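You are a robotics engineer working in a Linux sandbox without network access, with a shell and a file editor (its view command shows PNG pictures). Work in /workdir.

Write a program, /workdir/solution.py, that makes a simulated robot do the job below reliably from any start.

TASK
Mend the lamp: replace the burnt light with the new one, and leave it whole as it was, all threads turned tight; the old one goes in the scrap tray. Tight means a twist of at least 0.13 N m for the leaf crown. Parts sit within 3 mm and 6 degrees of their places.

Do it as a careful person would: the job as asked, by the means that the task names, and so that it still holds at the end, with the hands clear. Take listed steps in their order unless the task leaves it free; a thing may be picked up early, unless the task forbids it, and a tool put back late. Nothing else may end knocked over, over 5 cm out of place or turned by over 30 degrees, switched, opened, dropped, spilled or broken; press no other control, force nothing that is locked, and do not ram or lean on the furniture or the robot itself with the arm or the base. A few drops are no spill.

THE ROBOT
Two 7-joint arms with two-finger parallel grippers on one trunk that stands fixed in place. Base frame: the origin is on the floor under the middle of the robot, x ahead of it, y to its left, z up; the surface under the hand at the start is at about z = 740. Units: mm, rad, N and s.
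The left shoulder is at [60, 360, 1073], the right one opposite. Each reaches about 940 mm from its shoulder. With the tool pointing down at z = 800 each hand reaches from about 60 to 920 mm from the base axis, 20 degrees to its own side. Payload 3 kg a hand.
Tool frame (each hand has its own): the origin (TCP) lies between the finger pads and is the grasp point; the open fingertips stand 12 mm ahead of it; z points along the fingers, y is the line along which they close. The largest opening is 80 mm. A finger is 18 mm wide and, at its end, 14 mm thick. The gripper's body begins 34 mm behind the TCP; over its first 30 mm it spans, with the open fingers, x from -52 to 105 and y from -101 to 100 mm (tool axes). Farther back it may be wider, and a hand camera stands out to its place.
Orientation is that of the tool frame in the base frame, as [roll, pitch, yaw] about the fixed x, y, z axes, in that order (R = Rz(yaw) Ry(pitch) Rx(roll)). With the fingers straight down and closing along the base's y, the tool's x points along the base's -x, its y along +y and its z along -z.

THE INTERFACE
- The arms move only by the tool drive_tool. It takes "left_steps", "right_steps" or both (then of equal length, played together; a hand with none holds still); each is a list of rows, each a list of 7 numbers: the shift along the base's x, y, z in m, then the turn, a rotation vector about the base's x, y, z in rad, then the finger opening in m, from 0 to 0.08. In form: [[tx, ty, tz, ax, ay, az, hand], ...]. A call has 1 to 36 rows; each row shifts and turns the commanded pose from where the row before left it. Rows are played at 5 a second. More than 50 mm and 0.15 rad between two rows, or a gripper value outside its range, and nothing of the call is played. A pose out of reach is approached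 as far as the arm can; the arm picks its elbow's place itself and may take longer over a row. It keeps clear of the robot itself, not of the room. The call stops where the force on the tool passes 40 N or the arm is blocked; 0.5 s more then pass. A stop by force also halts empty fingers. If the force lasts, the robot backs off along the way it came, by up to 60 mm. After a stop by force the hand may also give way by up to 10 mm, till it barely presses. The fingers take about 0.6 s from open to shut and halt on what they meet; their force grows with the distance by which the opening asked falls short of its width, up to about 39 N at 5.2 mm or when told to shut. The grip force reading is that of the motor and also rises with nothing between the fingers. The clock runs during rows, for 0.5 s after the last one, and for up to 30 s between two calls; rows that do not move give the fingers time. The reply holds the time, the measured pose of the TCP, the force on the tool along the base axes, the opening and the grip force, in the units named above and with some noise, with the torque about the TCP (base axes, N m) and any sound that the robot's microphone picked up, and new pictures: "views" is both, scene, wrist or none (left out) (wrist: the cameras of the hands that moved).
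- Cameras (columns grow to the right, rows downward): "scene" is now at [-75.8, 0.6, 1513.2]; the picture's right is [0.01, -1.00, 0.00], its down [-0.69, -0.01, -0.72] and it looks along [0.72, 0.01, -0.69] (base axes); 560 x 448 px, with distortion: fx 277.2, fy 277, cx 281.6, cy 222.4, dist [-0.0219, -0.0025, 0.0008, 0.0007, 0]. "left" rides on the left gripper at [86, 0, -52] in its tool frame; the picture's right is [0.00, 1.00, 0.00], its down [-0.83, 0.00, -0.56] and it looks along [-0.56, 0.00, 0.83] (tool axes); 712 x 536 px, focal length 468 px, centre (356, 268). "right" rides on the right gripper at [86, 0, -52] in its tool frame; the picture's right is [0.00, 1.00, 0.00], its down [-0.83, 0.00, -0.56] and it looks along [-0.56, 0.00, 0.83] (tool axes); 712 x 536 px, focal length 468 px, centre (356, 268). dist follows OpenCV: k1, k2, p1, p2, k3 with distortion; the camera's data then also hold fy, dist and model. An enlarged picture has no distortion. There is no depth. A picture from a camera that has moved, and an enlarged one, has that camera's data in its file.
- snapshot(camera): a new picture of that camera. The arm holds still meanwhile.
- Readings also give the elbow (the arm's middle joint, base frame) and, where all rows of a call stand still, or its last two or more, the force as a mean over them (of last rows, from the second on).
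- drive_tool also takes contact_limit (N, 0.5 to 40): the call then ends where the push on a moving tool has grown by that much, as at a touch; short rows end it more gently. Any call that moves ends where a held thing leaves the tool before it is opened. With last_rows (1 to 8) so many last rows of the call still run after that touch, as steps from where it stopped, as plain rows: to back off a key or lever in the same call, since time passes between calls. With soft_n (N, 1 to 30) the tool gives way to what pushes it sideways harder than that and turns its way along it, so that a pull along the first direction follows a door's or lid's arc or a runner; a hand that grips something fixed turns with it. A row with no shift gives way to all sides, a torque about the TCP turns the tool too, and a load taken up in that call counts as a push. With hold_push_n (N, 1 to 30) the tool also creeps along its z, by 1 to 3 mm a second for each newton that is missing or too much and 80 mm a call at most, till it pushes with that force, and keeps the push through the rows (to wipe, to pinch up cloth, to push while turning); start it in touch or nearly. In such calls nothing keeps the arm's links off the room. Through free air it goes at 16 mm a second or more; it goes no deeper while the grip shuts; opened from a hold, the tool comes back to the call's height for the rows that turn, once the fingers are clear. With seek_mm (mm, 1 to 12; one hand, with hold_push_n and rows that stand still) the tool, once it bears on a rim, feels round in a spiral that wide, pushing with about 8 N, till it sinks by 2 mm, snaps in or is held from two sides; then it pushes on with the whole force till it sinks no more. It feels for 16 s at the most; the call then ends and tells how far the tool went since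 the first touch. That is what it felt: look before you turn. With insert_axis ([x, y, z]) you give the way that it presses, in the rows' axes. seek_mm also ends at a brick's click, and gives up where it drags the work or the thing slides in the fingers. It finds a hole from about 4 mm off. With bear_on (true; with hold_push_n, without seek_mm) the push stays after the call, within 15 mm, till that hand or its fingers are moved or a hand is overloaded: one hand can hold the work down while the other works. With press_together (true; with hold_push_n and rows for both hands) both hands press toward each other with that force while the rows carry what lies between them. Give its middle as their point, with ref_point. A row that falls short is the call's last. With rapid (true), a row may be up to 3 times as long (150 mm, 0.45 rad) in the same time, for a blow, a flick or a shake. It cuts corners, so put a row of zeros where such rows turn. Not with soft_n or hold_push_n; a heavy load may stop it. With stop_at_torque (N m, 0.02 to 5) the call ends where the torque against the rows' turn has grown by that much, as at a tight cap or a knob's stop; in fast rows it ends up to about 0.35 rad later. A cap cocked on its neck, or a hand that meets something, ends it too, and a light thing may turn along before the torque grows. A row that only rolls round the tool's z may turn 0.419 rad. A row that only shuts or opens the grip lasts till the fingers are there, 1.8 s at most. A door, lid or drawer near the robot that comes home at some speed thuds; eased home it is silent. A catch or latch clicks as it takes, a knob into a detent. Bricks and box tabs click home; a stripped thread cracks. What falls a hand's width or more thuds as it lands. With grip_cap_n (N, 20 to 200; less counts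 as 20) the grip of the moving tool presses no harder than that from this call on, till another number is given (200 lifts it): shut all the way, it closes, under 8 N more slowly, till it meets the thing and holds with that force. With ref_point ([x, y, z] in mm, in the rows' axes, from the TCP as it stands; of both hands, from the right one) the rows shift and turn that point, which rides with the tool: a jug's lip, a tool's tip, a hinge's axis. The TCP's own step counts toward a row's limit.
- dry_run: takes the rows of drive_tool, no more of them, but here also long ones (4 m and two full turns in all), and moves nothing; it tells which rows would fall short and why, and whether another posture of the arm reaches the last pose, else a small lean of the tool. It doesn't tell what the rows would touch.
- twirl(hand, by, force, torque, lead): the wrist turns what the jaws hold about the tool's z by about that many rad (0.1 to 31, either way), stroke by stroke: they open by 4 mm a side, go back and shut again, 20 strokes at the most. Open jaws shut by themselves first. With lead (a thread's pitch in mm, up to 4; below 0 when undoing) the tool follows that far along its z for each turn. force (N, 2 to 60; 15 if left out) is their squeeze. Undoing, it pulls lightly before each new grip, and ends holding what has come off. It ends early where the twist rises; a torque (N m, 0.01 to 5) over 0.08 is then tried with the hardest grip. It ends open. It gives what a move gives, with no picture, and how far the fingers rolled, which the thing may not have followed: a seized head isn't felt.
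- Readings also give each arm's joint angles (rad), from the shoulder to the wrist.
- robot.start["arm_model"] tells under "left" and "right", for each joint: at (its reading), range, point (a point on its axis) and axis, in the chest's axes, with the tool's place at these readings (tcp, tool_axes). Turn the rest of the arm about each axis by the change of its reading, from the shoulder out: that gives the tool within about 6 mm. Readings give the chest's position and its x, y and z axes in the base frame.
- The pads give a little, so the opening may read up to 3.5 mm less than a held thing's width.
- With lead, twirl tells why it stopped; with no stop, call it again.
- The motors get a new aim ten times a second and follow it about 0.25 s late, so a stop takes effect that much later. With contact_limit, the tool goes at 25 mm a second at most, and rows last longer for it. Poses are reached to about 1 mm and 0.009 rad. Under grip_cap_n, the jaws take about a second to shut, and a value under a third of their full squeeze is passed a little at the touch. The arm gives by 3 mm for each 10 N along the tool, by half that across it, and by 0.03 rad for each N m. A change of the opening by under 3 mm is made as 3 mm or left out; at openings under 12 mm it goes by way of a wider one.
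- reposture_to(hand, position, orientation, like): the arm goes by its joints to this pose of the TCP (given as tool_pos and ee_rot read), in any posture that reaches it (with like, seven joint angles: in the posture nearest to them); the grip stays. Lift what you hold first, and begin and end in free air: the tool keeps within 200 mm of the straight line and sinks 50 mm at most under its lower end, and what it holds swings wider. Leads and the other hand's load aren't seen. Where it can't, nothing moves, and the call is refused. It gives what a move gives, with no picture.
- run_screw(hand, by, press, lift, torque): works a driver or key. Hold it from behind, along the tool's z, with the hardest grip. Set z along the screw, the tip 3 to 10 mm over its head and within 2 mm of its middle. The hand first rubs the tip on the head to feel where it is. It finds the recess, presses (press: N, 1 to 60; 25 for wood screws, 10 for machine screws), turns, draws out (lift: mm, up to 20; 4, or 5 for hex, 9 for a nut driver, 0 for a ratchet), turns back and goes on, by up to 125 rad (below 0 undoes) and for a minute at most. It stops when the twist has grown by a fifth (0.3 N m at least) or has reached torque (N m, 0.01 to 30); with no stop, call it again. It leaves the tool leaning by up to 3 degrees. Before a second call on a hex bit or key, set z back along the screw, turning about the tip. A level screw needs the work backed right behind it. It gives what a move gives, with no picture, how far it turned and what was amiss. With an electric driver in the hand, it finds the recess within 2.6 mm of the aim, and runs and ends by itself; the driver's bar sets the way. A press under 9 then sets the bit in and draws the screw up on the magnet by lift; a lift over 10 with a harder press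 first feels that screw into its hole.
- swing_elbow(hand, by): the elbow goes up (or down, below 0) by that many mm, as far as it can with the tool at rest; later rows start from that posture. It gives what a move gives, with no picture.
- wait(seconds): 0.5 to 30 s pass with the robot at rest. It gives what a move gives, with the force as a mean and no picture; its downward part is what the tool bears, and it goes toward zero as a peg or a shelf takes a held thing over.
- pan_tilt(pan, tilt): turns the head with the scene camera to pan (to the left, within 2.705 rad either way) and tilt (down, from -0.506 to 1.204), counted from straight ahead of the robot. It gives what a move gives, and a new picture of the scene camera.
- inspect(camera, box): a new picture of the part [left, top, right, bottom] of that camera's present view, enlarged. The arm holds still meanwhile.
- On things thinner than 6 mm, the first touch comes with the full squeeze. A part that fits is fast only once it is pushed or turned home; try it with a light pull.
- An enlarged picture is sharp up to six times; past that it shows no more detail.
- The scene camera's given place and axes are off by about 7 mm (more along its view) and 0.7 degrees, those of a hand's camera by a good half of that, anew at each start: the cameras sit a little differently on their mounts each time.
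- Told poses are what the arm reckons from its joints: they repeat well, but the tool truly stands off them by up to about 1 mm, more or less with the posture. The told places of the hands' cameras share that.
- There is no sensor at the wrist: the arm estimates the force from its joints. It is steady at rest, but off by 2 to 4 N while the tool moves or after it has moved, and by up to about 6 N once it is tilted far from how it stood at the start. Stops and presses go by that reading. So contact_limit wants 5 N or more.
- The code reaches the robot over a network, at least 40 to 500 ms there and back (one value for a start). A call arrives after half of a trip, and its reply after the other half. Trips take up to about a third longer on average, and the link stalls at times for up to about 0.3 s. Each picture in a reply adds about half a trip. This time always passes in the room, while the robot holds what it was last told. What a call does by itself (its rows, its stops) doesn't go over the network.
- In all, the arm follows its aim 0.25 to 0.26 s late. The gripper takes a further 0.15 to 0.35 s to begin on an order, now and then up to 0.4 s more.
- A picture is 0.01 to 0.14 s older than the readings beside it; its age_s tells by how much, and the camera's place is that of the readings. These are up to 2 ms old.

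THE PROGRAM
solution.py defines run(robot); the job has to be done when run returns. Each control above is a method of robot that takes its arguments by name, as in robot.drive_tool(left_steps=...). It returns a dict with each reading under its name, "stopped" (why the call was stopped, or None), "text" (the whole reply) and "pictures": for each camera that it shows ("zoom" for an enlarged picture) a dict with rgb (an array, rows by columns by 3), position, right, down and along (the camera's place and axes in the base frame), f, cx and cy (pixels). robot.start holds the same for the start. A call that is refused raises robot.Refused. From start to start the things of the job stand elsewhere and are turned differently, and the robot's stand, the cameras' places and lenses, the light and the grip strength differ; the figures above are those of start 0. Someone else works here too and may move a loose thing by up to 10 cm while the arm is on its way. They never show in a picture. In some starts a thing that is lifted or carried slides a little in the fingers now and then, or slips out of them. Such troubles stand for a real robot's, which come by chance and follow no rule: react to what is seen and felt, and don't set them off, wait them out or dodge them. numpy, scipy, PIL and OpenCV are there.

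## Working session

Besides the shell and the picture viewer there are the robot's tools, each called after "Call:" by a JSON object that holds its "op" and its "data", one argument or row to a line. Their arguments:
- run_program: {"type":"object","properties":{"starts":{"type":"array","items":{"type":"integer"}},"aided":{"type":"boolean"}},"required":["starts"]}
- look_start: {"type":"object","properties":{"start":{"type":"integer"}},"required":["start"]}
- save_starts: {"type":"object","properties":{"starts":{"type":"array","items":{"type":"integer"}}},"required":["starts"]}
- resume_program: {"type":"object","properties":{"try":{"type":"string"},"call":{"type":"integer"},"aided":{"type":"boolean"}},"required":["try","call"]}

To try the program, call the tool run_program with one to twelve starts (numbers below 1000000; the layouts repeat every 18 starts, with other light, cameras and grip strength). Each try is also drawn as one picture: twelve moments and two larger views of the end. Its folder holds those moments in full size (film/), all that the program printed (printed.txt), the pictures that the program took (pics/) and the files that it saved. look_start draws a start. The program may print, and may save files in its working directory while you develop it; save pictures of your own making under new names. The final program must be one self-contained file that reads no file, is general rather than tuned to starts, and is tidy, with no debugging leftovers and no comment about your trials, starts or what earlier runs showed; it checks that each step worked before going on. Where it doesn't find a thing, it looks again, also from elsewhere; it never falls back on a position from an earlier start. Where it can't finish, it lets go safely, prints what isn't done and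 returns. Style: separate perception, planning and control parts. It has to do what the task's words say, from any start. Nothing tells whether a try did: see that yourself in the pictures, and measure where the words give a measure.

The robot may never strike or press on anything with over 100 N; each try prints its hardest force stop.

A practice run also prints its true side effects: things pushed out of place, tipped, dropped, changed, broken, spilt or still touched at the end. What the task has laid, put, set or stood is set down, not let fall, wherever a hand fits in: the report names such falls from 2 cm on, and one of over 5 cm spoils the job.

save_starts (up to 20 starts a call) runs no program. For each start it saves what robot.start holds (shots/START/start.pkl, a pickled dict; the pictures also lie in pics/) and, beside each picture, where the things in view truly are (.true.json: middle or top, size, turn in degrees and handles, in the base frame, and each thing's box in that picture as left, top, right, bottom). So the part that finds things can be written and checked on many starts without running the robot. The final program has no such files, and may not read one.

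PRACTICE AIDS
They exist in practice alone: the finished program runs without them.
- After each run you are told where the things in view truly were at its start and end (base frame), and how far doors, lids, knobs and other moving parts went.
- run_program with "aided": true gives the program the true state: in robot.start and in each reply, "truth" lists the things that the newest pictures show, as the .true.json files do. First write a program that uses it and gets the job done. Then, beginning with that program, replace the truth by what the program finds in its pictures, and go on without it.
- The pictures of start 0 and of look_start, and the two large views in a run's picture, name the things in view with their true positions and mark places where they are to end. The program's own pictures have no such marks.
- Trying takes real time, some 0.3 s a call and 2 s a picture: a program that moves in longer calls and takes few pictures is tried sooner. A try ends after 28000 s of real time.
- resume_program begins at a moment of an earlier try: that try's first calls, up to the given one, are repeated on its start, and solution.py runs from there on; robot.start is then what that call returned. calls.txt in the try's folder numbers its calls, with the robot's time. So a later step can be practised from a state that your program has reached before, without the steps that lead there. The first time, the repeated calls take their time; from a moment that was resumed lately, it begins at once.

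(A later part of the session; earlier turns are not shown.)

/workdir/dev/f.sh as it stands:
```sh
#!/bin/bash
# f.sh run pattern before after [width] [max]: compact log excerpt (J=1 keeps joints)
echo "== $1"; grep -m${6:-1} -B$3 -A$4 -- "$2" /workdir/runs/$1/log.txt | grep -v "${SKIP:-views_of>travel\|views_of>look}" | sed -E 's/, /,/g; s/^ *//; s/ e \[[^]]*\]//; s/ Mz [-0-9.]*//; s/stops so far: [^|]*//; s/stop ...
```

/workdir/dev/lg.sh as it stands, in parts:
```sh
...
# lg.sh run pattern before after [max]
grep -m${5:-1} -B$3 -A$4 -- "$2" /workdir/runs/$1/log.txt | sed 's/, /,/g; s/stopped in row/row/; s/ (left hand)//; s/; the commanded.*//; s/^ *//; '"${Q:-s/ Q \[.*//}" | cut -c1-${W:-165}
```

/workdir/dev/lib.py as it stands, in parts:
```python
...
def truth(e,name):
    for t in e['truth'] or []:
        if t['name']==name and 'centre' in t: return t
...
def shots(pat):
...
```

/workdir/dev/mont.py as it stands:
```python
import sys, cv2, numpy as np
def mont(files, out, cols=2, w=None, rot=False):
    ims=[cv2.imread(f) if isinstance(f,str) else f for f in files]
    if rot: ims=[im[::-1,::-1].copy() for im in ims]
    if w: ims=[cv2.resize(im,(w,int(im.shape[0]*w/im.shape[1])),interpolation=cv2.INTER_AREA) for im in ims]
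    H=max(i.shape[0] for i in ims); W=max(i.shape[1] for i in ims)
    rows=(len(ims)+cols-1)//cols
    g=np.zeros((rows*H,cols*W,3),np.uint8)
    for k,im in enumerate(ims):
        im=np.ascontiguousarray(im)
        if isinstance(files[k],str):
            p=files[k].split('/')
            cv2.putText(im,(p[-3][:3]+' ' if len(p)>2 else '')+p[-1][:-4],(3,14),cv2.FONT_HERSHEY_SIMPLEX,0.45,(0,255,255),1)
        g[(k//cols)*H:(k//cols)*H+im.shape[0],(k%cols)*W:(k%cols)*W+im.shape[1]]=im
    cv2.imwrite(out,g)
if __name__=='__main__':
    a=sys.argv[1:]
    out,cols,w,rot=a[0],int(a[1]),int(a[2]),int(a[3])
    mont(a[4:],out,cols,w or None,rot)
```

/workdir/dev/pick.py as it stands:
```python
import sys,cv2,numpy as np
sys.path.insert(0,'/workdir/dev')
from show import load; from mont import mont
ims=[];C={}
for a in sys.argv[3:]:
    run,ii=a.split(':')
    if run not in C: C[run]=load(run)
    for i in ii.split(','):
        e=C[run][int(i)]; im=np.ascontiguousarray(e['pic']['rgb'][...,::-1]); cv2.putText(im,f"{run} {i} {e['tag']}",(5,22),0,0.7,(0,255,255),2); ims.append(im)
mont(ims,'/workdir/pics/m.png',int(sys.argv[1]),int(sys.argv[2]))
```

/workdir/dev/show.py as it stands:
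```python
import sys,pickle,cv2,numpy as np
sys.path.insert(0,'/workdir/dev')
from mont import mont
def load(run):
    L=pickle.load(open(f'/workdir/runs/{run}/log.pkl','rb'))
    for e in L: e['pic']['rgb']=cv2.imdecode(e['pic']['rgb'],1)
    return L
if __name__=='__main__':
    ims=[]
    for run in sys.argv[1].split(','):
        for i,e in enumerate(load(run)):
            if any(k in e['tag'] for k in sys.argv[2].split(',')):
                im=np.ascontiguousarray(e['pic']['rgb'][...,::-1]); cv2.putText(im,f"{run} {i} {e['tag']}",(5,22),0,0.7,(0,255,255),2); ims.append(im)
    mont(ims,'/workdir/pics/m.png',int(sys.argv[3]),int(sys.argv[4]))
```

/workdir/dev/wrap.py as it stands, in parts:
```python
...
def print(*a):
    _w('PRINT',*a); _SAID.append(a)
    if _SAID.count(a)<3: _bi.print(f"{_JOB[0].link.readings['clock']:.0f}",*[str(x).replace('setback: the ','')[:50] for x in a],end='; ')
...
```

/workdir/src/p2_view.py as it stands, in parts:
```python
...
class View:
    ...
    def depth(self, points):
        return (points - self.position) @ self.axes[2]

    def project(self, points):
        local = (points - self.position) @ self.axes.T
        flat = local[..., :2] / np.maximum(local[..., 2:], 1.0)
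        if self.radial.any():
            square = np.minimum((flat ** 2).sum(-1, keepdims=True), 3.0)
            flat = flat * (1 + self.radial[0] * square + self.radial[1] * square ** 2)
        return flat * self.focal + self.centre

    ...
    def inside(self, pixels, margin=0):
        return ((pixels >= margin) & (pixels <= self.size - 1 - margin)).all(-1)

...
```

Call:
{"op": "run_program", "data": {
  "starts": [1,2,3,4,5,6,7,8,9,10,11,12],
  "aided": true
}}

```text
start 1: the program ran to its end; ended at 601 s after 395 calls; force stops 0; side effects: none; picture: runs/021_start1/film.png
truly, at the start (base frame, mm): citrine shade middle [635.0, 10.0, 804.0], turned -90.0 degrees; brass collar middle [635.0, 10.0, 842.0], turned -90.0 degrees; new light middle [669.0, -133.0, 748.0], turned 95.0 degrees; leaf crown middle [635.0, 10.0, 871.0], turned -90.0 degrees; scrap tray top [625.0, -240.0, 744.0], turned -90.0 degrees; scrap tray middle [625.0, -240.0, 751.0], turned -90.0 degrees; marble lamp foot middle [635.0, 10.0, 800.0], turned -90.0 degrees
truly, at the end (base frame, mm): frosted diffuser middle [635.0, 11.0, 798.0], turned -85.0 degrees; citrine shade middle [636.0, -2.0, 851.0], turned -6.0 degrees; brass collar middle [491.0, 92.0, 747.0], turned -87.0 degrees; leaf crown middle [539.0, -124.0, 762.0], turned 135.0 degrees; burnt light middle [624.0, -240.0, 752.0], turned -42.0 degrees; scrap tray top [625.0, -241.0, 744.0], turned -90.0 degrees
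187 DROP citrine shade [624.0, 49.0, 932.0]; 549 DROP citrine shade [629.0, 9.0, 933.0]; 555 citrine shade isn't where it was; 560 citrine shade isn't where it was; 597 not done: put on the citrine shade; put on the brass collar;;

start 2: the program ran to its end; ended at 627 s after 373 calls; force stops 0; side effects: none; picture: runs/021_start2/film.png
truly, at the start (base frame, mm): citrine shade middle [685.0, 110.0, 804.0], turned -90.0 degrees; brass collar middle [685.0, 110.0, 842.0], turned -90.0 degrees; new light middle [752.0, -86.0, 748.0], turned 58.0 degrees; leaf crown middle [685.0, 110.0, 871.0], turned -90.0 degrees; scrap tray top [644.0, -128.0, 744.0], turned 126.0 degrees; scrap tray middle [644.0, -128.0, 751.0], turned 126.0 degrees; marble lamp foot middle [685.0, 110.0, 800.0], turned -90.0 degrees
truly, at the end (base frame, mm): citrine shade middle [686.0, 112.0, 804.0], turned -92.0 degrees; brass collar middle [640.0, 69.0, 775.0], turned -101.0 degrees; leaf crown middle [538.0, 188.0, 762.0], turned 150.0 degrees; burnt light middle [644.0, -128.0, 752.0], turned 63.0 degrees; scrap tray top [644.0, -129.0, 744.0], turned 126.0 degrees
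493 DROP brass collar [684.0, 111.0, 900.0]; 612 setback: no hand gets at the brass collar; 620 setback: no hand gets at the brass collar; 620 not done: put on the brass collar; screw the leaf crown tigh;

start 3: the program ran to its end; ended at 1382 s after 886 calls; force stops 0; side effects: none; picture: runs/021_start3/film.png
truly, at the start (base frame, mm): citrine shade middle [785.0, 10.0, 804.0], turned -90.0 degrees; brass collar middle [785.0, 10.0, 842.0], turned -90.0 degrees; new light middle [649.0, -51.0, 748.0], turned 151.0 degrees; leaf crown middle [785.0, 10.0, 871.0], turned -90.0 degrees; scrap tray top [761.0, -230.0, 744.0], turned -56.0 degrees
truly, at the end (base frame, mm): frosted diffuser middle [785.0, 10.0, 798.0], turned -81.0 degrees; citrine shade middle [800.0, 6.0, 852.0], turned -156.0 degrees; brass collar middle [755.0, 187.0, 747.0], turned -78.0 degrees; leaf crown middle [661.0, 118.0, 762.0], turned 160.0 degrees; burnt light middle [762.0, -228.0, 752.0], turned -24.0 degrees; scrap tray top [761.0, -230.0, 744.0], turned -56.0 degrees
459 DROP citrine shade [707.0, 48.0, 950.0]; 486 citrine shade has moved; 495 citrine shade has moved; 516 DROP citrine shade [783.0, 12.0, 1010.0]; 647 citrine shade isn't to be seen; 790 citrine shade isn't to be seen; 1378 not done: put on the citrine shade; put on the brass collar;;

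start 4: the program ran to its end; ended at 1108 s after 712 calls; force stops 1, the hardest at 40 N; side effects: none; picture: runs/021_start4/film.png
truly, at the start (base frame, mm): citrine shade middle [785.0, 160.0, 804.0], turned -90.0 degrees; brass collar middle [785.0, 160.0, 842.0], turned -90.0 degrees; new light middle [645.0, 48.0, 748.0], turned 108.0 degrees; leaf crown middle [785.0, 160.0, 871.0], turned -90.0 degrees; scrap tray top [775.0, -90.0, 744.0], turned -90.0 degrees; scrap tray middle [775.0, -90.0, 751.0], turned -90.0 degrees; marble lamp foot middle [785.0, 160.0, 800.0], turned -90.0 degrees
truly, at the end (base frame, mm): citrine shade middle [786.0, 160.0, 804.0], turned -167.0 degrees; brass collar middle [785.0, 159.0, 842.0], turned -93.0 degrees; leaf crown middle [785.0, 160.0, 871.0], turned 115.0 degrees; burnt light middle [775.0, -91.0, 752.0], turned -144.0 degrees; scrap tray top [775.0, -90.0, 744.0], turned -90.0 degrees
163 brass collar slipped out of the hand; 233 setback: stopped in row 8 (left hand): the force o; 272 DROP citrine shade [766.0, 376.0, 853.0]; 465 DROP burnt light [727.0, 148.0, 873.0]; 610 citrine shade isn't where it was; 652 left hand finds no way up; 708 left hand finds no way up; 838 brass collar slipped out of the hand; 920 leaf crown isn't where it was; 1102 done: the lamp is mended;

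start 5: the program ran to its end; ended at 941 s after 542 calls; force stops 0; side effects: none; picture: runs/021_start5/film.png
truly, at the start (base frame, mm): citrine shade middle [735.0, 110.0, 804.0], turned -90.0 degrees; brass collar middle [735.0, 110.0, 842.0], turned -90.0 degrees; new light middle [754.0, -18.0, 748.0], turned 24.0 degrees; leaf crown middle [735.0, 110.0, 871.0], turned -90.0 degrees; scrap tray top [725.0, -140.0, 744.0], turned -90.0 degrees; scrap tray middle [725.0, -140.0, 751.0], turned -90.0 degrees
truly, at the end (base frame, mm): citrine shade middle [736.0, 110.0, 804.0], turned -77.0 degrees; brass collar middle [735.0, 110.0, 842.0], turned -92.0 degrees; leaf crown middle [735.0, 110.0, 871.0], turned 17.0 degrees; burnt light middle [725.0, -139.0, 752.0], turned 31.0 degrees; scrap tray top [725.0, -140.0, 744.0], turned -90.0 degrees
184 DROP citrine shade [728.0, 284.0, 840.0]; 224 citrine shade slipped out of the hand; 373 burnt light didn't come out; 424 burnt light didn't come out; 511 DROP new light [737.0, 78.0, 900.0]; 628 citrine shade slipped out of the hand; 736 brass collar slipped out of the hand; 935 done: the lamp is mended;

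start 6: the program ran to its end; ended at 821 s after 436 calls; force stops 0; side effects: none; picture: runs/021_start6/film.png
truly, at the start (base frame, mm): citrine shade middle [635.0, 160.0, 804.0], turned -90.0 degrees; brass collar middle [635.0, 160.0, 842.0], turned -90.0 degrees; new light middle [523.0, 114.0, 748.0], turned 66.0 degrees; leaf crown middle [635.0, 160.0, 871.0], turned -90.0 degrees; scrap tray top [519.0, -16.0, 744.0], turned -107.0 degrees; scrap tray middle [519.0, -16.0, 751.0], turned -107.0 degrees; marble lamp foot middle [635.0, 160.0, 800.0], turned -90.0 degrees
truly, at the end (base frame, mm): citrine shade middle [635.0, 161.0, 804.0], turned -90.0 degrees; brass collar middle [635.0, 160.0, 842.0], turned -90.0 degrees; leaf crown middle [635.0, 160.0, 871.0], turned 16.0 degrees; burnt light middle [518.0, -16.0, 752.0], turned 20.0 degrees; scrap tray top [519.0, -16.0, 744.0], turned -107.0 degrees
396 DROP new light [632.0, 161.0, 891.0]; 558 DROP brass collar [576.0, 278.0, 900.0]; 815 done: the lamp is mended;

start 7: the program ran to its end; ended at 702 s after 410 calls; force stops 0; side effects: pine burnt was dropped, not set down; picture: runs/021_start7/film.png
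truly, at the start (base frame, mm): citrine shade middle [685.0, 10.0, 804.0], turned -90.0 degrees; brass collar middle [685.0, 10.0, 842.0], turned -90.0 degrees; new light middle [596.0, 124.0, 748.0], turned -78.0 degrees; leaf crown middle [685.0, 10.0, 871.0], turned -90.0 degrees; scrap tray top [675.0, -240.0, 744.0], turned -90.0 degrees; marble lamp foot middle [685.0, 10.0, 800.0], turned -90.0 degrees; scrap tray middle [675.0, -240.0, 751.0], turned -90.0 degrees
truly, at the end (base frame, mm): frosted diffuser middle [465.0, -76.0, 770.0], turned -107.0 degrees; citrine shade middle [706.0, 189.0, 776.0], turned -74.0 degrees; brass collar middle [514.0, 20.0, 747.0], turned -97.0 degrees; new light middle [596.0, 124.0, 748.0], turned -78.0 degrees; leaf crown middle [586.0, -124.0, 762.0], turned 135.0 degrees; burnt light middle [607.0, -88.0, 754.0], turned 110.0 degrees; scrap tray top [675.0, -241.0, 744.0], turned -90.0 degrees
325 DROP burnt light [609.0, -44.0, 895.0]; 356 hand met something on its way to the burnt light; 397 hand met something on its way to the burnt light; 680 not done: put the burnt light in the scrap tray; fit the new;

start 8: the program ran to its end; ended at 760 s after 446 calls; force stops 1, the hardest at 40 N; side effects: none; picture: runs/021_start8/film.png
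truly, at the start (base frame, mm): citrine shade middle [635.0, 160.0, 804.0], turned -90.0 degrees; brass collar middle [635.0, 160.0, 842.0], turned -90.0 degrees; new light middle [675.0, 40.0, 748.0], turned -130.0 degrees; leaf crown middle [635.0, 160.0, 871.0], turned -90.0 degrees; scrap tray top [598.0, -68.0, 744.0], turned 178.0 degrees; marble lamp foot middle [635.0, 160.0, 800.0], turned -90.0 degrees; scrap tray middle [598.0, -68.0, 751.0], turned 178.0 degrees; pineapple lamp leaflet middle [941.0, 173.0, 873.0], turned -96.0 degrees
truly, at the end (base frame, mm): citrine shade middle [635.0, 160.0, 804.0], turned -90.0 degrees; brass collar middle [634.0, 160.0, 842.0], turned 55.0 degrees; leaf crown middle [635.0, 160.0, 871.0], turned 17.0 degrees; burnt light middle [597.0, -68.0, 752.0], turned 59.0 degrees; scrap tray top [602.0, -73.0, 744.0], turned 179.0 degrees
149 DROP brass collar [537.0, 68.0, 900.0]; 312 setback: stopped in row 2 (right hand): the force ; 360 burnt light took something along; 418 DROP burnt light [612.0, 98.0, 891.0]; 755 done: the lamp is mended;

start 9: the program ran to its end; ended at 865 s after 497 calls; force stops 0; side effects: none; picture: runs/021_start9/film.png
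truly, at the start (base frame, mm): citrine shade middle [735.0, 110.0, 804.0], turned -90.0 degrees; brass collar middle [735.0, 110.0, 842.0], turned -90.0 degrees; new light middle [821.0, 6.0, 748.0], turned -62.0 degrees; leaf crown middle [735.0, 110.0, 871.0], turned -90.0 degrees; scrap tray top [704.0, -53.0, 744.0], turned -88.0 degrees; scrap tray middle [704.0, -53.0, 751.0], turned -88.0 degrees; marble lamp foot middle [735.0, 110.0, 800.0], turned -90.0 degrees
truly, at the end (base frame, mm): citrine shade middle [736.0, 109.0, 804.0], turned -95.0 degrees; brass collar middle [735.0, 109.0, 842.0], turned -91.0 degrees; leaf crown middle [735.0, 110.0, 871.0], turned 16.0 degrees; burnt light middle [693.0, -62.0, 752.0], turned -29.0 degrees; scrap tray top [704.0, -53.0, 744.0], turned -88.0 degrees
346 DROP new light [776.0, 59.0, 900.0]; 457 DROP new light [570.0, -163.0, 806.0]; 496 new light didn't come to rest where it should; 511 new light isn't where it was; 860 done: the lamp is mended;

start 10: the program ran to its end; ended at 922 s after 520 calls; force stops 0; side effects: none; picture: runs/021_start10/film.png
truly, at the start (base frame, mm): citrine shade middle [785.0, 160.0, 804.0], turned -90.0 degrees; brass collar middle [785.0, 160.0, 842.0], turned -90.0 degrees; new light middle [835.0, 42.0, 748.0], turned -44.0 degrees; leaf crown middle [785.0, 160.0, 871.0], turned -90.0 degrees; scrap tray top [676.0, -25.0, 744.0], turned -130.0 degrees; scrap tray middle [676.0, -25.0, 751.0], turned -130.0 degrees
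truly, at the end (base frame, mm): citrine shade middle [785.0, 160.0, 804.0], turned -10.0 degrees; brass collar middle [785.0, 160.0, 842.0], turned -77.0 degrees; leaf crown middle [785.0, 160.0, 871.0], turned 13.0 degrees; burnt light middle [676.0, -24.0, 752.0], turned -45.0 degrees; scrap tray top [676.0, -25.0, 744.0], turned -130.0 degrees
420 DROP citrine shade [783.0, 160.0, 932.0]; 495 citrine shade slipped out of the hand; 563 DROP citrine shade [569.0, 286.0, 816.0]; 666 brass collar has moved; 681 fingers didn't shut on the brass collar; 917 done: the lamp is mended;

start 11: the program ran to its end; ended at 806 s after 396 calls; force stops 0; side effects: none; picture: runs/021_start11/film.png
truly, at the start (base frame, mm): citrine shade middle [785.0, 10.0, 804.0], turned -90.0 degrees; brass collar middle [785.0, 10.0, 842.0], turned -90.0 degrees; new light middle [654.0, -220.0, 748.0], turned -146.0 degrees; leaf crown middle [785.0, 10.0, 871.0], turned -90.0 degrees; scrap tray top [807.0, -127.0, 744.0], turned -109.0 degrees; marble lamp foot middle [785.0, 10.0, 800.0], turned -90.0 degrees
truly, at the end (base frame, mm): citrine shade middle [785.0, 9.0, 804.0], turned -90.0 degrees; brass collar middle [785.0, 9.0, 842.0], turned -90.0 degrees; leaf crown middle [785.0, 10.0, 871.0], turned 17.0 degrees; burnt light middle [798.0, -124.0, 752.0], turned -28.0 degrees; scrap tray top [807.0, -127.0, 744.0], turned -109.0 degrees
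188 DROP brass collar [633.0, -75.0, 800.0]; 304 DROP frosted diffuser [643.0, 32.0, 881.0]; 646 left arm fell short; 800 done: the lamp is mended;

start 12: the program ran to its end; ended at 705 s after 416 calls; force stops 0; side effects: none; picture: runs/021_start12/film.png
truly, at the start (base frame, mm): citrine shade middle [735.0, 60.0, 804.0], turned -90.0 degrees; brass collar middle [735.0, 60.0, 842.0], turned -90.0 degrees; new light middle [714.0, -68.0, 748.0], turned -120.0 degrees; leaf crown middle [735.0, 60.0, 871.0], turned -90.0 degrees; scrap tray top [669.0, -157.0, 744.0], turned -1.0 degrees; scrap tray middle [669.0, -157.0, 751.0], turned -1.0 degrees; marble lamp foot middle [735.0, 60.0, 800.0], turned -90.0 degrees
truly, at the end (base frame, mm): frosted diffuser middle [635.0, 308.0, 770.0], turned -71.0 degrees; citrine shade middle [730.0, 237.0, 776.0], turned -76.0 degrees; brass collar middle [587.0, -28.0, 747.0], turned -102.0 degrees; new light middle [735.0, 43.0, 776.0], turned -113.0 degrees; leaf crown middle [585.0, 140.0, 762.0], turned 149.0 degrees; burnt light middle [670.0, -157.0, 752.0], turned -43.0 degrees; scrap tray top [669.0, -157.0, 744.0], turned -1.0 degrees
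326 DROP new light [733.0, 60.0, 891.0]; 362 fingers didn't shut on the new light; 404 fingers didn't shut on the new light; 693 not done: fit the new light; put on the frosted diffuser; pu;
```

```bash
cd /workdir; dev/f.sh 021_start7 "DROP burnt" 0 24 170 1; dev/f.sh 021_start12 "DROP new" 0 24 170 1
```

```text
== 021_start7
PRINT setback: the DROP burnt light [609.0,-44.0,895.0]
#210 326 l recover>set_opening [608.9,-44.5,895.4] 1.99 0.405 F [1.3,0.2,-0.8] g 30.1 
#211 327 l recover>feel [609.1,-44.6,914.2] 1.99 0.398 F [0.8,0.5,-0.5] g 30.1 
SEE find_part burnt light [600.2,-90.8,753.9] tilt 89.8  ERR [0.3,-0.4] z 735.0 tilt 90 ag [0.82] 0.3s
SEE find_part burnt light [599.9,-90.2,754.4] tilt 89.9  ERR [-0.1,0.2] z 735.0 tilt 90 ag [0.62] 2.6s
#221 341 l close_in>set_opening [598.2,22.7,837.4] -0.56 0.616 F [0.9,1.4,1.0] g 46.1 
#223 349 l close_in>travel [612.7,-71.9,826.5] -2.8 0.474 F [1.2,-0.2,0.3] g 46.1 
#224 350 l close_in>travel [615.6,-85.0,807.2] -2.81 0.593 F [0.8,-0.9,-0.3] g 46.1 
#225 PIC 39 scrap>pick>close_in>look
SEE find_again burnt light [600.4,-90.2,754.3] tilt 86.2  ERR [0.5,0.3] z 735.0 tilt 90 ag [0.58] 0.1s
#226 351 l pick>close_in [615.6,-85.3,807.5] -2.81 0.593 F [0.8,-0.9,-0.3] g 46.1 
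#227 353 l close_in>feel [615.7,-85.9,778.0] -2.81 0.59 F [0.4,0.2,0.1] g 46.1 row 8: TOUCHQ [0.763,1.281,-0.456,0.826,0.864,1.583,0.639] [319.0,161.9,1092.1]
#228 354 l close_in>feel [617.2,-86.0,776.9] -2.81 0.581 F [-1.1,-1.4,1.2] g 46.1 row 3: TOUCHQ [0.764,1.279,-0.454,0.831,0.86,1.571,0.642] [319.1,162.1,1092.9]
#229 356 l close_in>feel [616.3,-85.9,775.8] -2.81 0.585 F [1.6,-1.3,1.6] g 46.1 row 2: TOUCHQ [0.764,1.276,-0.449,0.84,0.859,1.566,0.641] [319.1,162.2,1094.1]
#230 356 l close_in>feel [616.1,-86.3,776.1] -2.81 0.583 F [-0.1,-1.9,0.3] g 46.1 row 2: TOUCHQ [0.764,1.272,-0.449,0.843,0.859,1.562,0.639] [318.0,161.0,1095.0]
PRINT setback: the hand met something on its way to the burnt light
#231 358 l recover>set_opening [616.8,-86.2,776.0] -2.8 0.585 F [0.4,-0.8,0.1] g 76.0 
#232 364 l recover>feel [616.2,-85.1,915.3] -2.81 0.592 F [1.1,-1.1,0.4] g 76.0 
== 021_start12
PRINT setback: the DROP new light [733.0,60.0,891.0]
#212 328 l recover>set_opening [733.0,60.6,890.7] -0.43 0.604 F [-1.2,0.0,-0.3] g 30.0 
#213 329 l recover>feel [733.7,60.3,915.2] -0.43 0.606 F [-0.3,0.1,-0.9] g 30.0 
SEE sight_foot lamp foot [734.7,59.6,740.0] tilt 0.0  ERR [-0.3,0.6] z 740.0 tilt 0 ag [] 0.1s
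SEE find_on_rod new light None ag [0.25] 0.1s
SEE find_part new light [736.2,40.1,772.3] tilt 16.3  ERR [0.6,-0.6] z 768.0 tilt 0 ag [0.41] 6.6s
SEE find_part new light [733.4,42.2,769.1] tilt 0.0  ERR [-0.6,0.2] z 768.0 tilt 0 ag [0.5] 2.3s
#226 348 l close_in>set_opening [699.8,147.7,838.0] -0.32 0.616 F [-0.6,-0.7,-0.8] g 46.0 
#228 350 l close_in>travel [731.6,41.8,884.0] -0.18 0.595 F [-0.1,0.1,0.2] g 46.0 
#229 PIC 39 fit_light>thread>fetch>pick>close_in>look
SEE find_again new light [733.9,41.9,768.9] tilt 0.0  ERR [-0.1,-0.1] z 768.0 tilt 0 ag [0.85] 0.1s
#230 351 l pick>close_in [731.7,41.9,884.2] -0.18 0.597 F [0.0,-0.3,-0.2] g 46.0 
#231 356 l close_in>feel [731.9,42.6,786.9] -0.18 0.597 F [-0.5,0.2,-0.5] g 46.0 
#232 357 l close_in>centre [731.9,42.5,787.0] -0.18 0.597 F [-0.4,0.2,-0.9] g 46.0 
#233 362 l grasp>set_opening [732.9,46.2,786.7] -0.17 0.595 F [1.6,6.2,-1.6] g 32.4 
PRINT setback: the fingers didn't shut on the new light
#234 364 l recover>set_opening [732.9,46.3,786.7] -0.17 0.597 F [0.1,0.0,-1.1] g 62.0 
```

```bash
cd /workdir; grep -A400 "DROP burnt" runs/021_start7/log.txt | grep "close_in>feel\|PRINT\|grasp" | sed -E 's/, /,/g; s/ e \[[^]]*\]//; s/ Mz [-0-9.]*//; s/stops so far: [^|]*//; s/stopped in row/row/; s/; the commanded.*//; s/ Q .*//;s/\(left hand\)//' | cut -c1-110 | sed -n 6,40p
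```

```text
PRINT setback: the hand met something on its way to the burnt light
#249 394 l close_in>feel [615.1,-85.4,777.3] -2.8 0.597 F [1.1,-0.6,-0.3] g 46.1 row 8 : TOUCH
#250 395 l close_in>feel [615.8,-85.4,776.0] -2.8 0.592 F [-0.1,-1.2,0.8] g 46.1 row 2 : TOUCH
#251 396 l close_in>feel [615.0,-85.5,774.7] -2.8 0.59 F [0.4,-0.8,0.5] g 46.1 row 2 : TOUCH
#252 397 l close_in>feel [614.8,-85.5,774.3] -2.8 0.586 F [1.0,0.5,-0.2] g 46.1 row 2 : TOUCH
PRINT setback: the hand met something on its way to the burnt light
#271 436 l close_in>feel [616.1,-85.9,776.4] -2.81 0.584 F [0.7,-2.0,0.7] g 46.1 row 9 : TOUCH
#272 437 l close_in>feel [615.8,-85.6,772.7] -2.81 0.578 F [-3.8,-4.2,7.2] g 46.1 row 3 : TOUCH
#273 438 l close_in>feel [616.2,-85.4,773.2] -2.8 0.58 F [-1.8,-1.3,1.1] g 46.1 row 2 : TOUCH
PRINT setback: the hand met something on its way to the burnt light
#292 475 l close_in>feel [615.3,-86.1,774.7] -2.81 0.585 F [0.7,-1.0,0.1] g 46.1 row 9 : TOUCH
#293 476 l close_in>feel [615.7,-86.5,772.8] -2.8 0.581 F [-0.2,-0.8,-0.4] g 46.1 row 3 : TOUCH
#294 477 l close_in>feel [615.8,-85.5,772.3] -2.8 0.579 F [-0.3,-0.8,2.0] g 46.1 row 2 : TOUCH
PRINT setback: the hand met something on its way to the burnt light
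#313 515 l close_in>feel [615.5,-85.3,775.8] -2.81 0.59 F [0.1,-0.1,0.5] g 46.1 row 8 : TOUCH
#314 516 l close_in>feel [615.4,-86.4,774.0] -2.81 0.586 F [0.6,-0.1,-0.1] g 46.1 row 3 : TOUCH
#315 518 l close_in>feel [615.3,-85.9,774.2] -2.81 0.586 F [-0.5,0.0,-0.5] g 46.1 row 2 : TOUCH
PRINT setback: the hand met something on its way to the burnt light
#334 555 l close_in>feel [616.6,-85.1,775.9] -2.8 0.585 F [0.5,-0.5,0.4] g 46.1 row 9 : TOUCH
#335 556 l close_in>feel [616.1,-84.7,775.4] -2.8 0.588 F [0.1,0.4,-1.1] g 46.1 row 2 : TOUCH
PRINT setback: the hand met something on its way to the burnt light
#354 594 l close_in>feel [616.0,-86.3,774.4] -2.81 0.582 F [-3.1,-1.7,1.1] g 46.1 row 9 : TOUCH
#355 595 l close_in>feel [614.1,-87.6,771.4] -2.81 0.581 F [0.1,-1.5,0.7] g 46.1 row 3 : TOUCH
#356 596 l close_in>feel [615.7,-86.8,771.9] -2.81 0.576 F [-0.8,-2.6,3.0] g 46.1 row 2 : TOUCH
PRINT setback: the hand met something on its way to the burnt light
#375 636 l close_in>feel [615.8,-86.6,772.3] -2.81 0.58 F [0.6,-1.5,0.2] g 46.1 row 10 : TOUCH
#376 636 l close_in>feel [615.3,-86.2,772.6] -2.81 0.582 F [0.6,-1.8,1.4] g 46.1 row 2 : TOUCH
PRINT setback: the hand met something on its way to the burnt light
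#395 675 l close_in>feel [615.7,-86.8,773.5] -2.81 0.585 F [-0.8,-1.6,2.5] g 46.1 row 9 : TOUCH
#396 676 l close_in>feel [614.8,-86.8,770.7] -2.81 0.579 F [0.2,-3.1,1.2] g 46.1 row 3 : TOUCH
#397 677 l close_in>feel [615.0,-86.9,769.6] -2.8 0.576 F [-0.5,-1.0,0.9] g 46.1 row 3 : TOUCH
#398 678 l close_in>feel [614.7,-86.7,770.9] -2.81 0.578 F [-1.0,-0.5,2.3] g 46.1 row 2 : TOUCH
#399 679 l close_in>feel [615.3,-87.2,769.6] -2.8 0.574 F [0.6,-2.0,0.0] g 46.1 row 3 : TOUCH
#400 680 l close_in>feel [614.6,-87.1,770.3] -2.81 0.579 F [-2.9,-1.5,1.7] g 46.1 row 2 : TOUCH
PRINT setback: the hand met something on its way to the burnt light
```

```bash
cd /workdir; ls runs/021_start7/film | head -20; python - <<'EOF'
import cv2,glob
f=sorted(glob.glob('/workdir/runs/021_start7/film/*.png'))
print([cv2.imread(x).shape for x in f[:1]])
EOF
```

```text
00_0s.png
01_22s.png
02_72s.png
03_99s.png
04_124s.png
05_158s.png
06_222s.png
07_284s.png
08_353s.png
09_435s.png
10_604s.png
11_702s.png
[(400, 640, 3)]
```

View /workdir/runs/021_start7/film/08_353s.png

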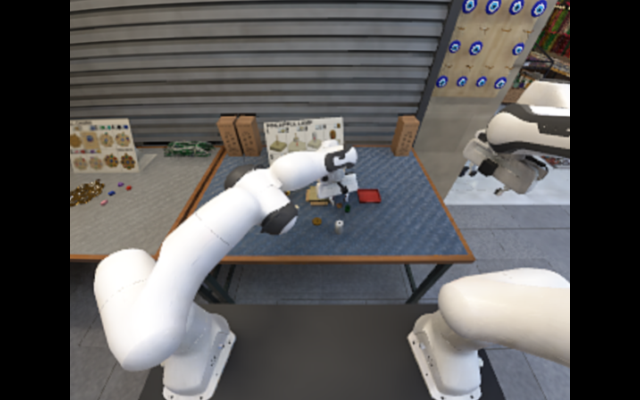

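```bash
cd /workdir; cat > dev/t_feel.py <<'EOF'
import re,glob,sys,numpy as np
out={}
for f in sorted(sum([glob.glob(f'runs/{p}/log.txt') for p in sys.argv[1:]],[])):
    L=[l for l in open(f) if l.startswith('#') and ' PIC ' not in l]
    prev={}; cur=None
    for k,l in enumerate(L):
        m=re.match(r'#(\d+) (\d+) (\w) (\S+) (\[.*?\]) .* F (\[.*?\])',l)
        if not m: continue
        side,tag,p,F=m[3],m[4],eval(m[5]),eval(m[6])
        if tag.endswith('feel'):
            if cur is None or cur[0]!=tag: cur=[tag,prev.get(side),0]
            cur[2]+=1
            last=k+1==len(L) or tag not in L[k+1]
            if last:
                if 'TOUCH' in l: out.setdefault(tag,[]).append((F[2]-cur[1][2],cur[2],f.split('/')[1],m[1]))
                else: out.setdefault(tag+' free',[]).append((F[2]-cur[1][2],cur[2],f.split('/')[1],m[1]))
                cur=None
        prev[side]=F
for k,v in sorted(out.items()):
    a=np.array([x[:2] for x in v]); print(k,len(v),'dF',np.percentile(a[:,0],[0,5,25,50,75,100]).round(1),'calls',np.bincount(a[:,1].astype(int)))
EOF
python dev/t_feel.py '014*' '018*' '020*' '021*'
```

```text
check_seat>feel free 187 dF [-4.2 -3.1 -1.8 -0.9  0.   2.8] calls [  0 187]
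close_in>feel 9 dF [-1.  -0.6  0.   1.1  1.7  3.2] calls [0 0 2 4 2 0 1]
close_in>feel free 520 dF [-2.8 -1.3 -0.2  0.5  1.2  4.1] calls [  0 520]
let_go>feel free 1 dF [1.6 1.6 1.6 1.6 1.6 1.6] calls [0 1]
lift>feel free 247 dF [-5.5 -3.9 -1.9 -1.   0.   4.6] calls [  0 241   5   0   1]
pull_light>feel 62 dF [-2.8 -1.6 -0.1  1.   1.6  3.2] calls [ 0  0 62]
recover>feel free 112 dF [-5.7 -2.9 -1.4 -0.8 -0.1  1.8] calls [  0 107   2   0   1   0   2]
set_down>feel 256 dF [-2.1 -0.7  0.3  1.   1.8  4.3] calls [  0   1 255]
set_down>feel free 1 dF [0.6 0.6 0.6 0.6 0.6 0.6] calls [0 1]
thread>feel 255 dF [-4.7 -1.   0.2  0.9  1.7  4.5] calls [  0   2 234  17   2]
```

```bash
cd /workdir; for f in runs/0{1,2}*/log.txt; do grep -B1 "slipped out" $f | grep -v "^--" | paste - - | sed -E "s/^#[0-9]+ /$(echo $f | cut -d/ -f2) /; s/, /,/g; s/ e \[.*(row [0-9]+).*PRINT setback: the / \1 /; s/ e \[.*PRINT setback: the / /; s/slipped.*//" | cut -c1-120; done
```

```text
013_start10 187 l lift>feel [784.8,159.7,887.1] -0.27 0.295 row 12 citrine shade 
013_start15 148 l lift>feel [783.7,159.7,874.3] -0.26 0.206 row 5 brass collar 
013_start15 166 l lift>feel [784.3,160.0,891.1] -0.27 0.199 row 8 brass collar 
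013_start15 187 l carry>travel [738.1,173.3,901.0] -0.27 0.105 row 3 brass collar 
013_start18 432 l thread>lift [561.1,260.6,794.5] -0.19 0.197 row 5 brass collar 
014_start22 408 l thread>lift [584.9,285.2,837.4] -0.14 0.297 row 6 citrine shade 
018_start32 317 l carry>travel [631.3,24.0,882.0] 2.29 0.316 row 26 burnt light 
020_start4 284 l carry>travel [554.1,302.6,839.2] 0.99 0.735 row 18 citrine shade 
020_start4 351 l carry>travel [580.1,348.0,821.8] 1.08 -0.207 row 4 citrine shade 
021_start10 495 l thread>travel [640.2,217.4,912.8] -0.23 0.104 row 4 citrine shade 
021_start4 163 l carry>travel [609.3,163.8,799.6] -0.34 0.194 row 9 brass collar 
021_start4 838 l thread>lift [585.1,188.8,794.0] -0.32 0.202 row 5 brass collar 
021_start5 224 l carry>lift [677.5,259.2,817.0] -0.07 -0.6 row 6 citrine shade 
021_start5 628 l thread>lift [704.6,283.8,844.9] -0.12 0.301 row 6 citrine shade 
021_start5 664 l thread>lift [704.3,292.2,845.0] -0.11 0.302 row 6 citrine shade 
021_start5 736 l thread>lift [610.4,-4.4,794.3] -0.58 0.201 row 5 brass collar 
```

```bash
cd /workdir; for r in 1 2 3; do grep -A60 "DROP" runs/021_start$r/log.txt | grep "PIC\|SEE find\|PRINT" | tail -n +1 | sed -E 's/, /,/g' | awk '/DROP/{n++; c=0} {c++; if (c<9 && (n==2 || "'$r'"=="2")) print}' | cut -c1-130; done
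```

```text
PRINT setback: the DROP citrine shade [629.0,9.0,933.0]
#341 PIC 64 locate>look_at_lamp>views_of>look
     SEE find_on_rod citrine shade [636.4,7.1,826.9] tilt 0.1  ERR [0.4,9.1] z 806.0 tilt 22 ag [0.35] 0.3s
#345 PIC 65 put_on>thread>fetch>pick>close_in>look
     SEE find_again citrine shade None ag [0.04] 0.1s
PRINT setback: the citrine shade isn't where it was
#348 PIC 66 locate>look_at_lamp>views_of>look
     SEE find_on_rod citrine shade [636.2,7.1,826.8] tilt 0.0  ERR [0.2,9.1] z 806.0 tilt 22 ag [0.36] 0.3s
PRINT setback: the DROP brass collar [684.0,111.0,900.0]
#311 PIC 53 locate>look_at_lamp>views_of>look
     SEE find_on_rod brass collar None ag [0.56] 0.1s
#314 PIC 54 locate>seek>views_of>look
     SEE find_part brass collar [638.0,65.4,767.0] tilt 16.6  ERR [-1.3,-1.7] z 768.0 tilt 0 ag [0.49] 5.9s
#317 PIC 55 locate>seek>views_of>look
#320 PIC 56 locate>seek>views_of>look
     SEE find_part brass collar None ag [] 5.5s
PRINT setback: the DROP citrine shade [783.0,12.0,1010.0]
#353 PIC 62 locate>look_at_lamp>views_of>look
     SEE find_on_rod citrine shade None ag [0.23] 0.3s
#356 PIC 63 locate>seek>views_of>look
     SEE find_part citrine shade [847.0,-49.1,783.6] tilt 110.3  ERR [56.7,-22.8] z 803.0 tilt 154 ag [0.47] 8.0s
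#359 PIC 64 locate>seek>views_of>look
#362 PIC 65 locate>seek>views_of>look
     SEE find_part citrine shade None ag [] 0.1s
```

```bash
cd /workdir; python - <<'EOF'
import sys; sys.path.insert(0,'dev')
from lib import *
ims=[]
for e in shots('02[01]*'):
    t=truth(e,'citrine shade')
    if t and 80<t['tilt']<100 and 'seek' in e['tag']:
        v=e['view']; c=np.array(t['centre'],float); p=v.project(c)
        if v.depth(c)<215 and v.inside(p,80) and p[1]<330:
            if not ims: print(t)
            x,y=p.astype(int); im=cv2.getRectSubPix(np.ascontiguousarray(v.rgb[...,::-1]),(260,260),(float(x),float(y))); ims.append((e['run'],e['i'],im))
print([(a,b) for a,b,_ in ims])
seen={}
for a,b,im in ims: seen.setdefault(a,im)
L=list(seen.values())[:4]
cv2.imwrite('pics/m.png',np.hstack(L))
EOF
```

```text
{'name': 'citrine shade', 'centre': [589.0, 220.0, 768.0], 'size': [56.0, 54.0, 72.0], 'yaw': -115.0, 'tilt': 90, 'foot_top_z': [729.0, 807.0]}
[('020_start10', 51), ('020_start10', 52), ('020_start3', 53), ('020_start3', 54), ('020_start3', 59), ('020_start3', 60), ('020_start4', 27), ('020_start4', 28), ('020_start4', 32), ('020_start4', 33), ('020_start5', 22), ('020_start5', 23), ('021_start1', 38), ('021_start1', 39), ('021_start10', 60), ('021_start10', 61), ('021_start10', 65), ('021_start10', 66), ('021_start3', 56), ('021_start3', 57), ('021_start4', 38), ('021_start4', 39), ('021_start5', 22), ('021_start5', 23), ('021_start5', 27), ('021_start5', 28)]
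```

View /workdir/pics/m.png

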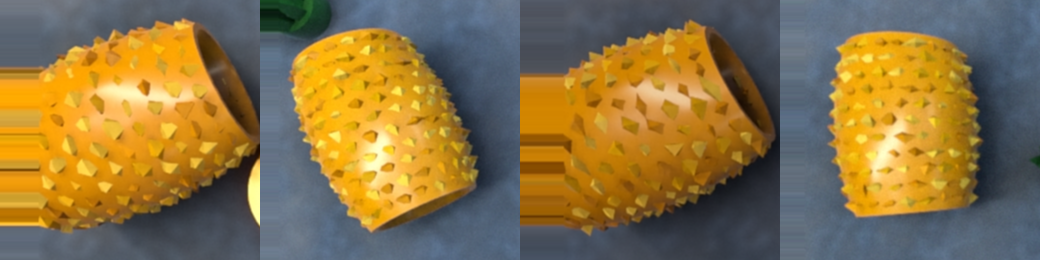

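```bash
cd /workdir; grep -A160 "DROP" runs/021_start2/log.txt | grep "SEE find_part" | grep -v None | sed -E 's/, /,/g' | cut -c1-130; python dev/pick.py 3 400 021_start2:55,56 021_start1:64 021_start3:62,63 021_start12:39
```

```text
     SEE find_part brass collar [638.0,65.4,767.0] tilt 16.6  ERR [-1.3,-1.7] z 768.0 tilt 0 ag [0.49] 5.9s
     SEE find_part brass collar [636.4,70.0,765.6] tilt 13.0  ERR [-2.0,0.7] z 768.0 tilt 0 ag [0.64] 7.4s
     SEE find_part brass collar [842.6,265.3,761.6] tilt 93.3  ERR [200.2,202.8] z 768.0 tilt 0 ag [0.61] 5.6s
     SEE find_part brass collar [962.9,-80.6,762.3] tilt 98.1  ERR [316.3,-151.6] z 768.0 tilt 0 ag [0.45] 7.5s
     SEE find_part brass collar [992.4,-102.3,758.8] tilt 86.6  ERR [354.1,-178.0] z 768.0 tilt 0 ag [0.65] 3.6s
```

View /workdir/pics/m.png

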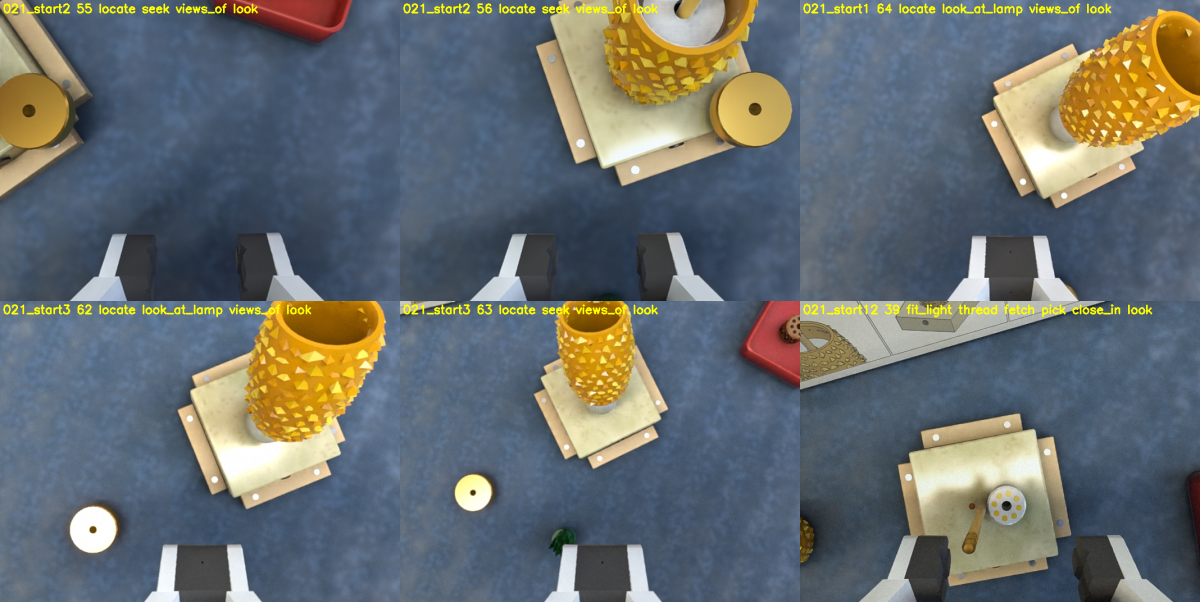

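```bash
cd /workdir; dev/f.sh 021_start4 "setback: stopped" 12 1 150 1;  dev/f.sh 021_start8 "setback: stopped" 12 4 150 1; dev/f.sh 021_start8 "took something" 14 0 130 1
```

```text
== 021_start4
SEE find_again brass collar [584.4,178.3,740.4] tilt 0.1  ERR [0.4,-0.7] z 740.0 tilt 0 ag [0.73] 0.1s
#136 220 l pick>close_in [583.3,178.2,809.7] -0.33 0.201 F [-0.1,0.9,-1.3] g 62.0 
#137 222 l close_in>feel [583.7,178.2,759.8] -0.33 0.201 F [-0.1,0.0,-0.5] g 62.0 
#138 224 l grasp>set_opening [583.5,178.2,759.7] -0.33 0.201 F [-0.3,-0.2,-0.7] g 41.6 
#139 PIC 25 take_off>pick>look_in_hand>look
SEE pose_in_hand brass collar [584.4,178.3,740.3] tilt 0.4  ERR [0.3,0.3] z 740.0 tilt 0 ag [0.76] 0.3s
#140 227 l carry>lift [583.7,178.7,803.9] -0.33 0.201 F [0.0,0.4,-2.6] g 41.6 
#142 228 l carry>travel [585.1,188.2,798.7] -0.32 0.196 F [0.0,0.5,-2.6] g 41.6 
#143 PIC 26 take_off>park>carry>look_in_hand>look
SEE pose_in_hand brass collar [585.8,188.0,779.9] tilt 0.3  ERR [0.8,-0.0] z 779.0 tilt 1 ag [0.67] 0.3s
#145 230 l set_down>travel [585.3,188.7,772.5] -0.32 0.196 F [-0.2,1.8,-1.7] g 41.6 
#146 233 l set_down>feel [585.2,187.9,759.7] -0.32 0.197 F [-0.5,0.5,-1.1] g 41.6 | row 8: the force on the tool passed its limit at 40 N (the reading
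PRINT setback: row 8: the force on the tool passed its limit at 40 N (the readings are from after the stop)
#147 235 l carry>lift [584.9,188.1,804.1] -0.32 0.196 F [0.5,1.2,-3.6] g 41.6 
== 021_start8
#198 286 l pull_light>close_in [636.3,162.6,883.6] -1.94 0.723 F [0.4,-1.0,1.5] g 45.6 
#199 291 l close_in>feel [636.3,162.7,785.3] -1.94 0.723 F [-0.4,0.1,3.1] g 45.6 
#200 293 l grasp>set_opening [636.2,162.9,785.3] -1.94 0.723 F [-0.5,0.2,3.1] g 26.4 
#202 300 r pick>pull_light [578.3,168.2,790.4] 0.8 0.804 F [0.3,-1.1,0.7] g 80.1 
#203 302 r pull_light>feel [578.8,168.8,782.6] 0.8 0.808 F [-0.4,-2.1,-0.1] g 80.1 row 8: TOUCHQ [0.513,0.983,0.239,1.417,-2.447,0.058,-0.946] [318.0,
#204 303 r pull_light>feel [578.9,168.9,782.6] 0.8 0.812 F [-0.4,-0.2,-0.2] g 80.1 row 3: TOUCHQ [0.513,0.983,0.243,1.419,-2.45,0.061,-0.946] [318.0,-
#205 306 r pull_light>bear_down [582.1,169.0,780.9] 0.8 0.823 F [0.7,-0.5,23.6] g 80.1 right_still pressing with: 24
#206 308 l pull_light>strain [636.2,163.3,785.1] -1.94 0.721 F [3.4,1.0,-1.2] g 26.4 right_still pressing with: 24
#207 309 l pull_light>strain [636.2,163.3,785.1] -1.94 0.721 F [4.5,0.9,-4.1] g 26.4 right_still pressing with: 24
#208 310 l pull_light>strain [635.7,162.8,790.2] -1.94 0.723 F [0.2,0.3,1.3] g 26.4 right_still pressing with: 24 | heard: pop
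#209 311 l pull_light>tug [635.6,162.6,794.5] -1.94 0.723 F [0.6,-0.1,0.8] g 26.4 right_still pressing with: 24
#210 312 r pull_light>rise_off [581.1,167.9,781.1] 0.79 0.82 F [0.4,-0.4,0.9] g 80.1 | row 2: the force on the tool passed its limit at 40 N (the read
PRINT setback: row 2: the force on the tool passed its limit at 40 N (the readings are from after the stop)
#211 316 r recover>feel [580.7,168.7,833.3] 0.8 0.814 F [-1.5,-0.6,-0.6] g 80.1 | row 13: TOUCH (hand on the o
#212 318 r recover>feel [581.3,169.1,839.0] 0.8 0.819 F [-0.2,-1.0,-1.1] g 80.1 | row 4: TOUCH (hand on the ot
#213 320 r recover>feel [580.9,168.4,845.6] 0.79 0.819 F [-1.7,-2.5,-2.2] g 80.1 | row 4: TOUCH (hand on the ot
#214 321 r recover>feel [580.8,168.7,851.2] 0.8 0.817 F [-0.6,-0.3,-0.7] g 80.1 | row 4: TOUCH (hand on the ot
== 021_start8
#219 332 l scrap>lift [637.4,162.9,826.4] -1.96 0.716 F [-0.5,0.0,0.4] g 26.2 
#220 336 l lift>feel [637.3,162.9,904.8] -1.96 0.716 F [0.4,-0.3,-0.1] g 26.2 
#221 PIC 38 scrap>lift>look_in_hand>look
SEE pose_in_hand burnt light [634.7,161.6,886.8] tilt 6.3  ERR [0.5,1.3] z 886.0 tilt 5 ag [0.71] 0.3s
#222 341 l lift>feel [637.3,162.8,825.0] -1.96 0.716 F [0.1,-0.8,2.2] g 26.2 
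#223 343 l release>ease [637.1,162.8,840.3] -1.96 0.715 F [-1.2,0.3,-0.1] g 26.2 
#224 344 l release>set_opening [637.1,162.7,840.4] -1.96 0.715 F [-0.7,0.1,-0.2] g 46.2 
#225 348 l lift>feel [637.0,162.7,930.4] -1.96 0.715 F [0.7,0.0,0.6] g 46.2 
SEE sight_foot lamp foot [635.4,161.1,740.0] tilt 0.0  ERR [0.4,1.1] z 740.0 tilt 0 ag [] 0.1s
SEE find_on_rod burnt light [635.3,161.3,769.3] tilt 0.0  ERR [0.3,0.3] z 769.0 tilt 0 ag [0.71] 0.1s
PRINT setback: the burnt light took something along
```

```bash
cd /workdir; grep "^#21[0158] " runs/021_start8/log.txt | cut -c1-420;  dev/f.sh 021_start5 "didn't come out" 19 0 120 1 | head -15
```

```text
#210 312 r pull_light>rise_off [581.1, 167.9, 781.1] 0.79 0.82 e [2.9, -0.4, -7.5] F [0.4, -0.4, 0.9] Mz -0.03 g 80.1 stops so far: 1, the hardest at 40 N | stopped in row 2 (right hand): the force on the tool passed its limit at 40 N (the readings are from Q [0.527, 0.974, 0.227, 1.431, -2.443, 0.091, -0.958] [316.0, -190.0, 1184.0]
#211 316 r recover>feel [580.7, 168.7, 833.3] 0.8 0.814 e [-0.4, 0.8, -81.7] F [-1.5, -0.6, -0.6] Mz 0.06 g 80.1 stops so far: 1, the hardest at 40 N | stopped in row 13 (right hand): TOUCH (hand on the o Q [0.559, 0.873, 0.166, 1.464, -2.344, -0.01, -0.981] [302.9, -193.1, 1213.9]
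#215 322 r recover>feel [580.4, 168.9, 857.2] 0.8 0.813 e [-0.7, 1.0, -57.8] F [-0.8, -3.2, -0.6] Mz -0.05 g 80.1 stops so far: 1, the hardest at 40 N | stopped in row 4 (right hand): TOUCH; the commanded  Q [0.349, 0.852, 0.396, 1.574, -2.087, 0.084, -1.388] [320.1, -232.1, 1224.0]
#218 330 r go_home>travel [399.8, -498.6, 1089.7] -1.21 0.002 e [-0.2, 1.4, -0.3] F [0.0, 0.5, 0.3] Mz -0.09 g 80.1 stops so far: 1, the hardest at 40 N Q [-0.105, -0.606, -0.255, 2.587, -0.155, 1.141, -2.189] [-55.9, -369.0, 1377.9]
== 021_start5
#209 342 r pull_light>feel [687.9,78.3,782.9] 1.54 0.808 F [0.2,0.5,0.3] g 80.0 row 3: TOUCHQ [0.374,0.995,0.213,1.424,1
#210 346 r pull_light>bear_down [692.5,78.6,781.1] 1.54 0.813 F [-0.6,0.9,23.7] g 80.0 right_still pressing with: 24
#211 347 l pull_light>strain [734.8,112.3,784.0] -1.35 0.801 F [2.7,1.0,-1.4] g 26.2 right_still pressing with: 24
#212 348 l pull_light>strain [734.8,112.5,784.1] -1.35 0.801 F [3.9,1.0,-5.7] g 26.2 right_still pressing with: 24
#213 350 l pull_light>strain [734.7,112.7,784.1] -1.35 0.801 F [4.6,0.9,-8.0] g 26.2 right_still pressing with: 24
#214 351 l pull_light>strain [734.1,112.9,784.2] -1.35 0.799 F [4.9,2.1,-11.2] g 26.2 right_still pressing with: 24
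#215 352 l pull_light>strain [733.9,112.7,784.6] -1.35 0.797 F [2.1,2.4,-11.7] g 26.2 right_still pressing with: 24
#216 354 l pull_light>strain [734.9,112.6,792.2] -1.35 0.802 F [0.7,0.2,0.1] g 26.2 right_still pressing with: 24 | hear
#217 355 l pull_light>tug [734.8,112.5,793.4] -1.35 0.802 F [-0.7,0.7,-1.3] g 26.2 right_still pressing with: 24
#218 356 l pull_light>tug [734.8,112.6,790.0] -1.35 0.803 F [1.2,0.0,0.3] g 26.2 right_still pressing with: 24
#219 357 l pick>pull_light [735.0,113.0,785.1] -1.35 0.805 F [-1.3,0.9,5.9] g 26.2 right_still pressing with: 24
#220 358 l release>ease [735.0,113.0,785.1] -1.36 0.803 F [-1.3,0.9,5.9] g 26.2 right_still pressing with: 24
#221 360 l release>set_opening [735.1,113.2,784.7] -1.36 0.803 F [1.1,0.7,0.8] g 46.2 right_still pressing with: 24
#222 361 r pull_light>rise_off [689.9,78.8,781.9] 1.54 0.81 F [2.0,1.3,15.2] g 80.0 
```

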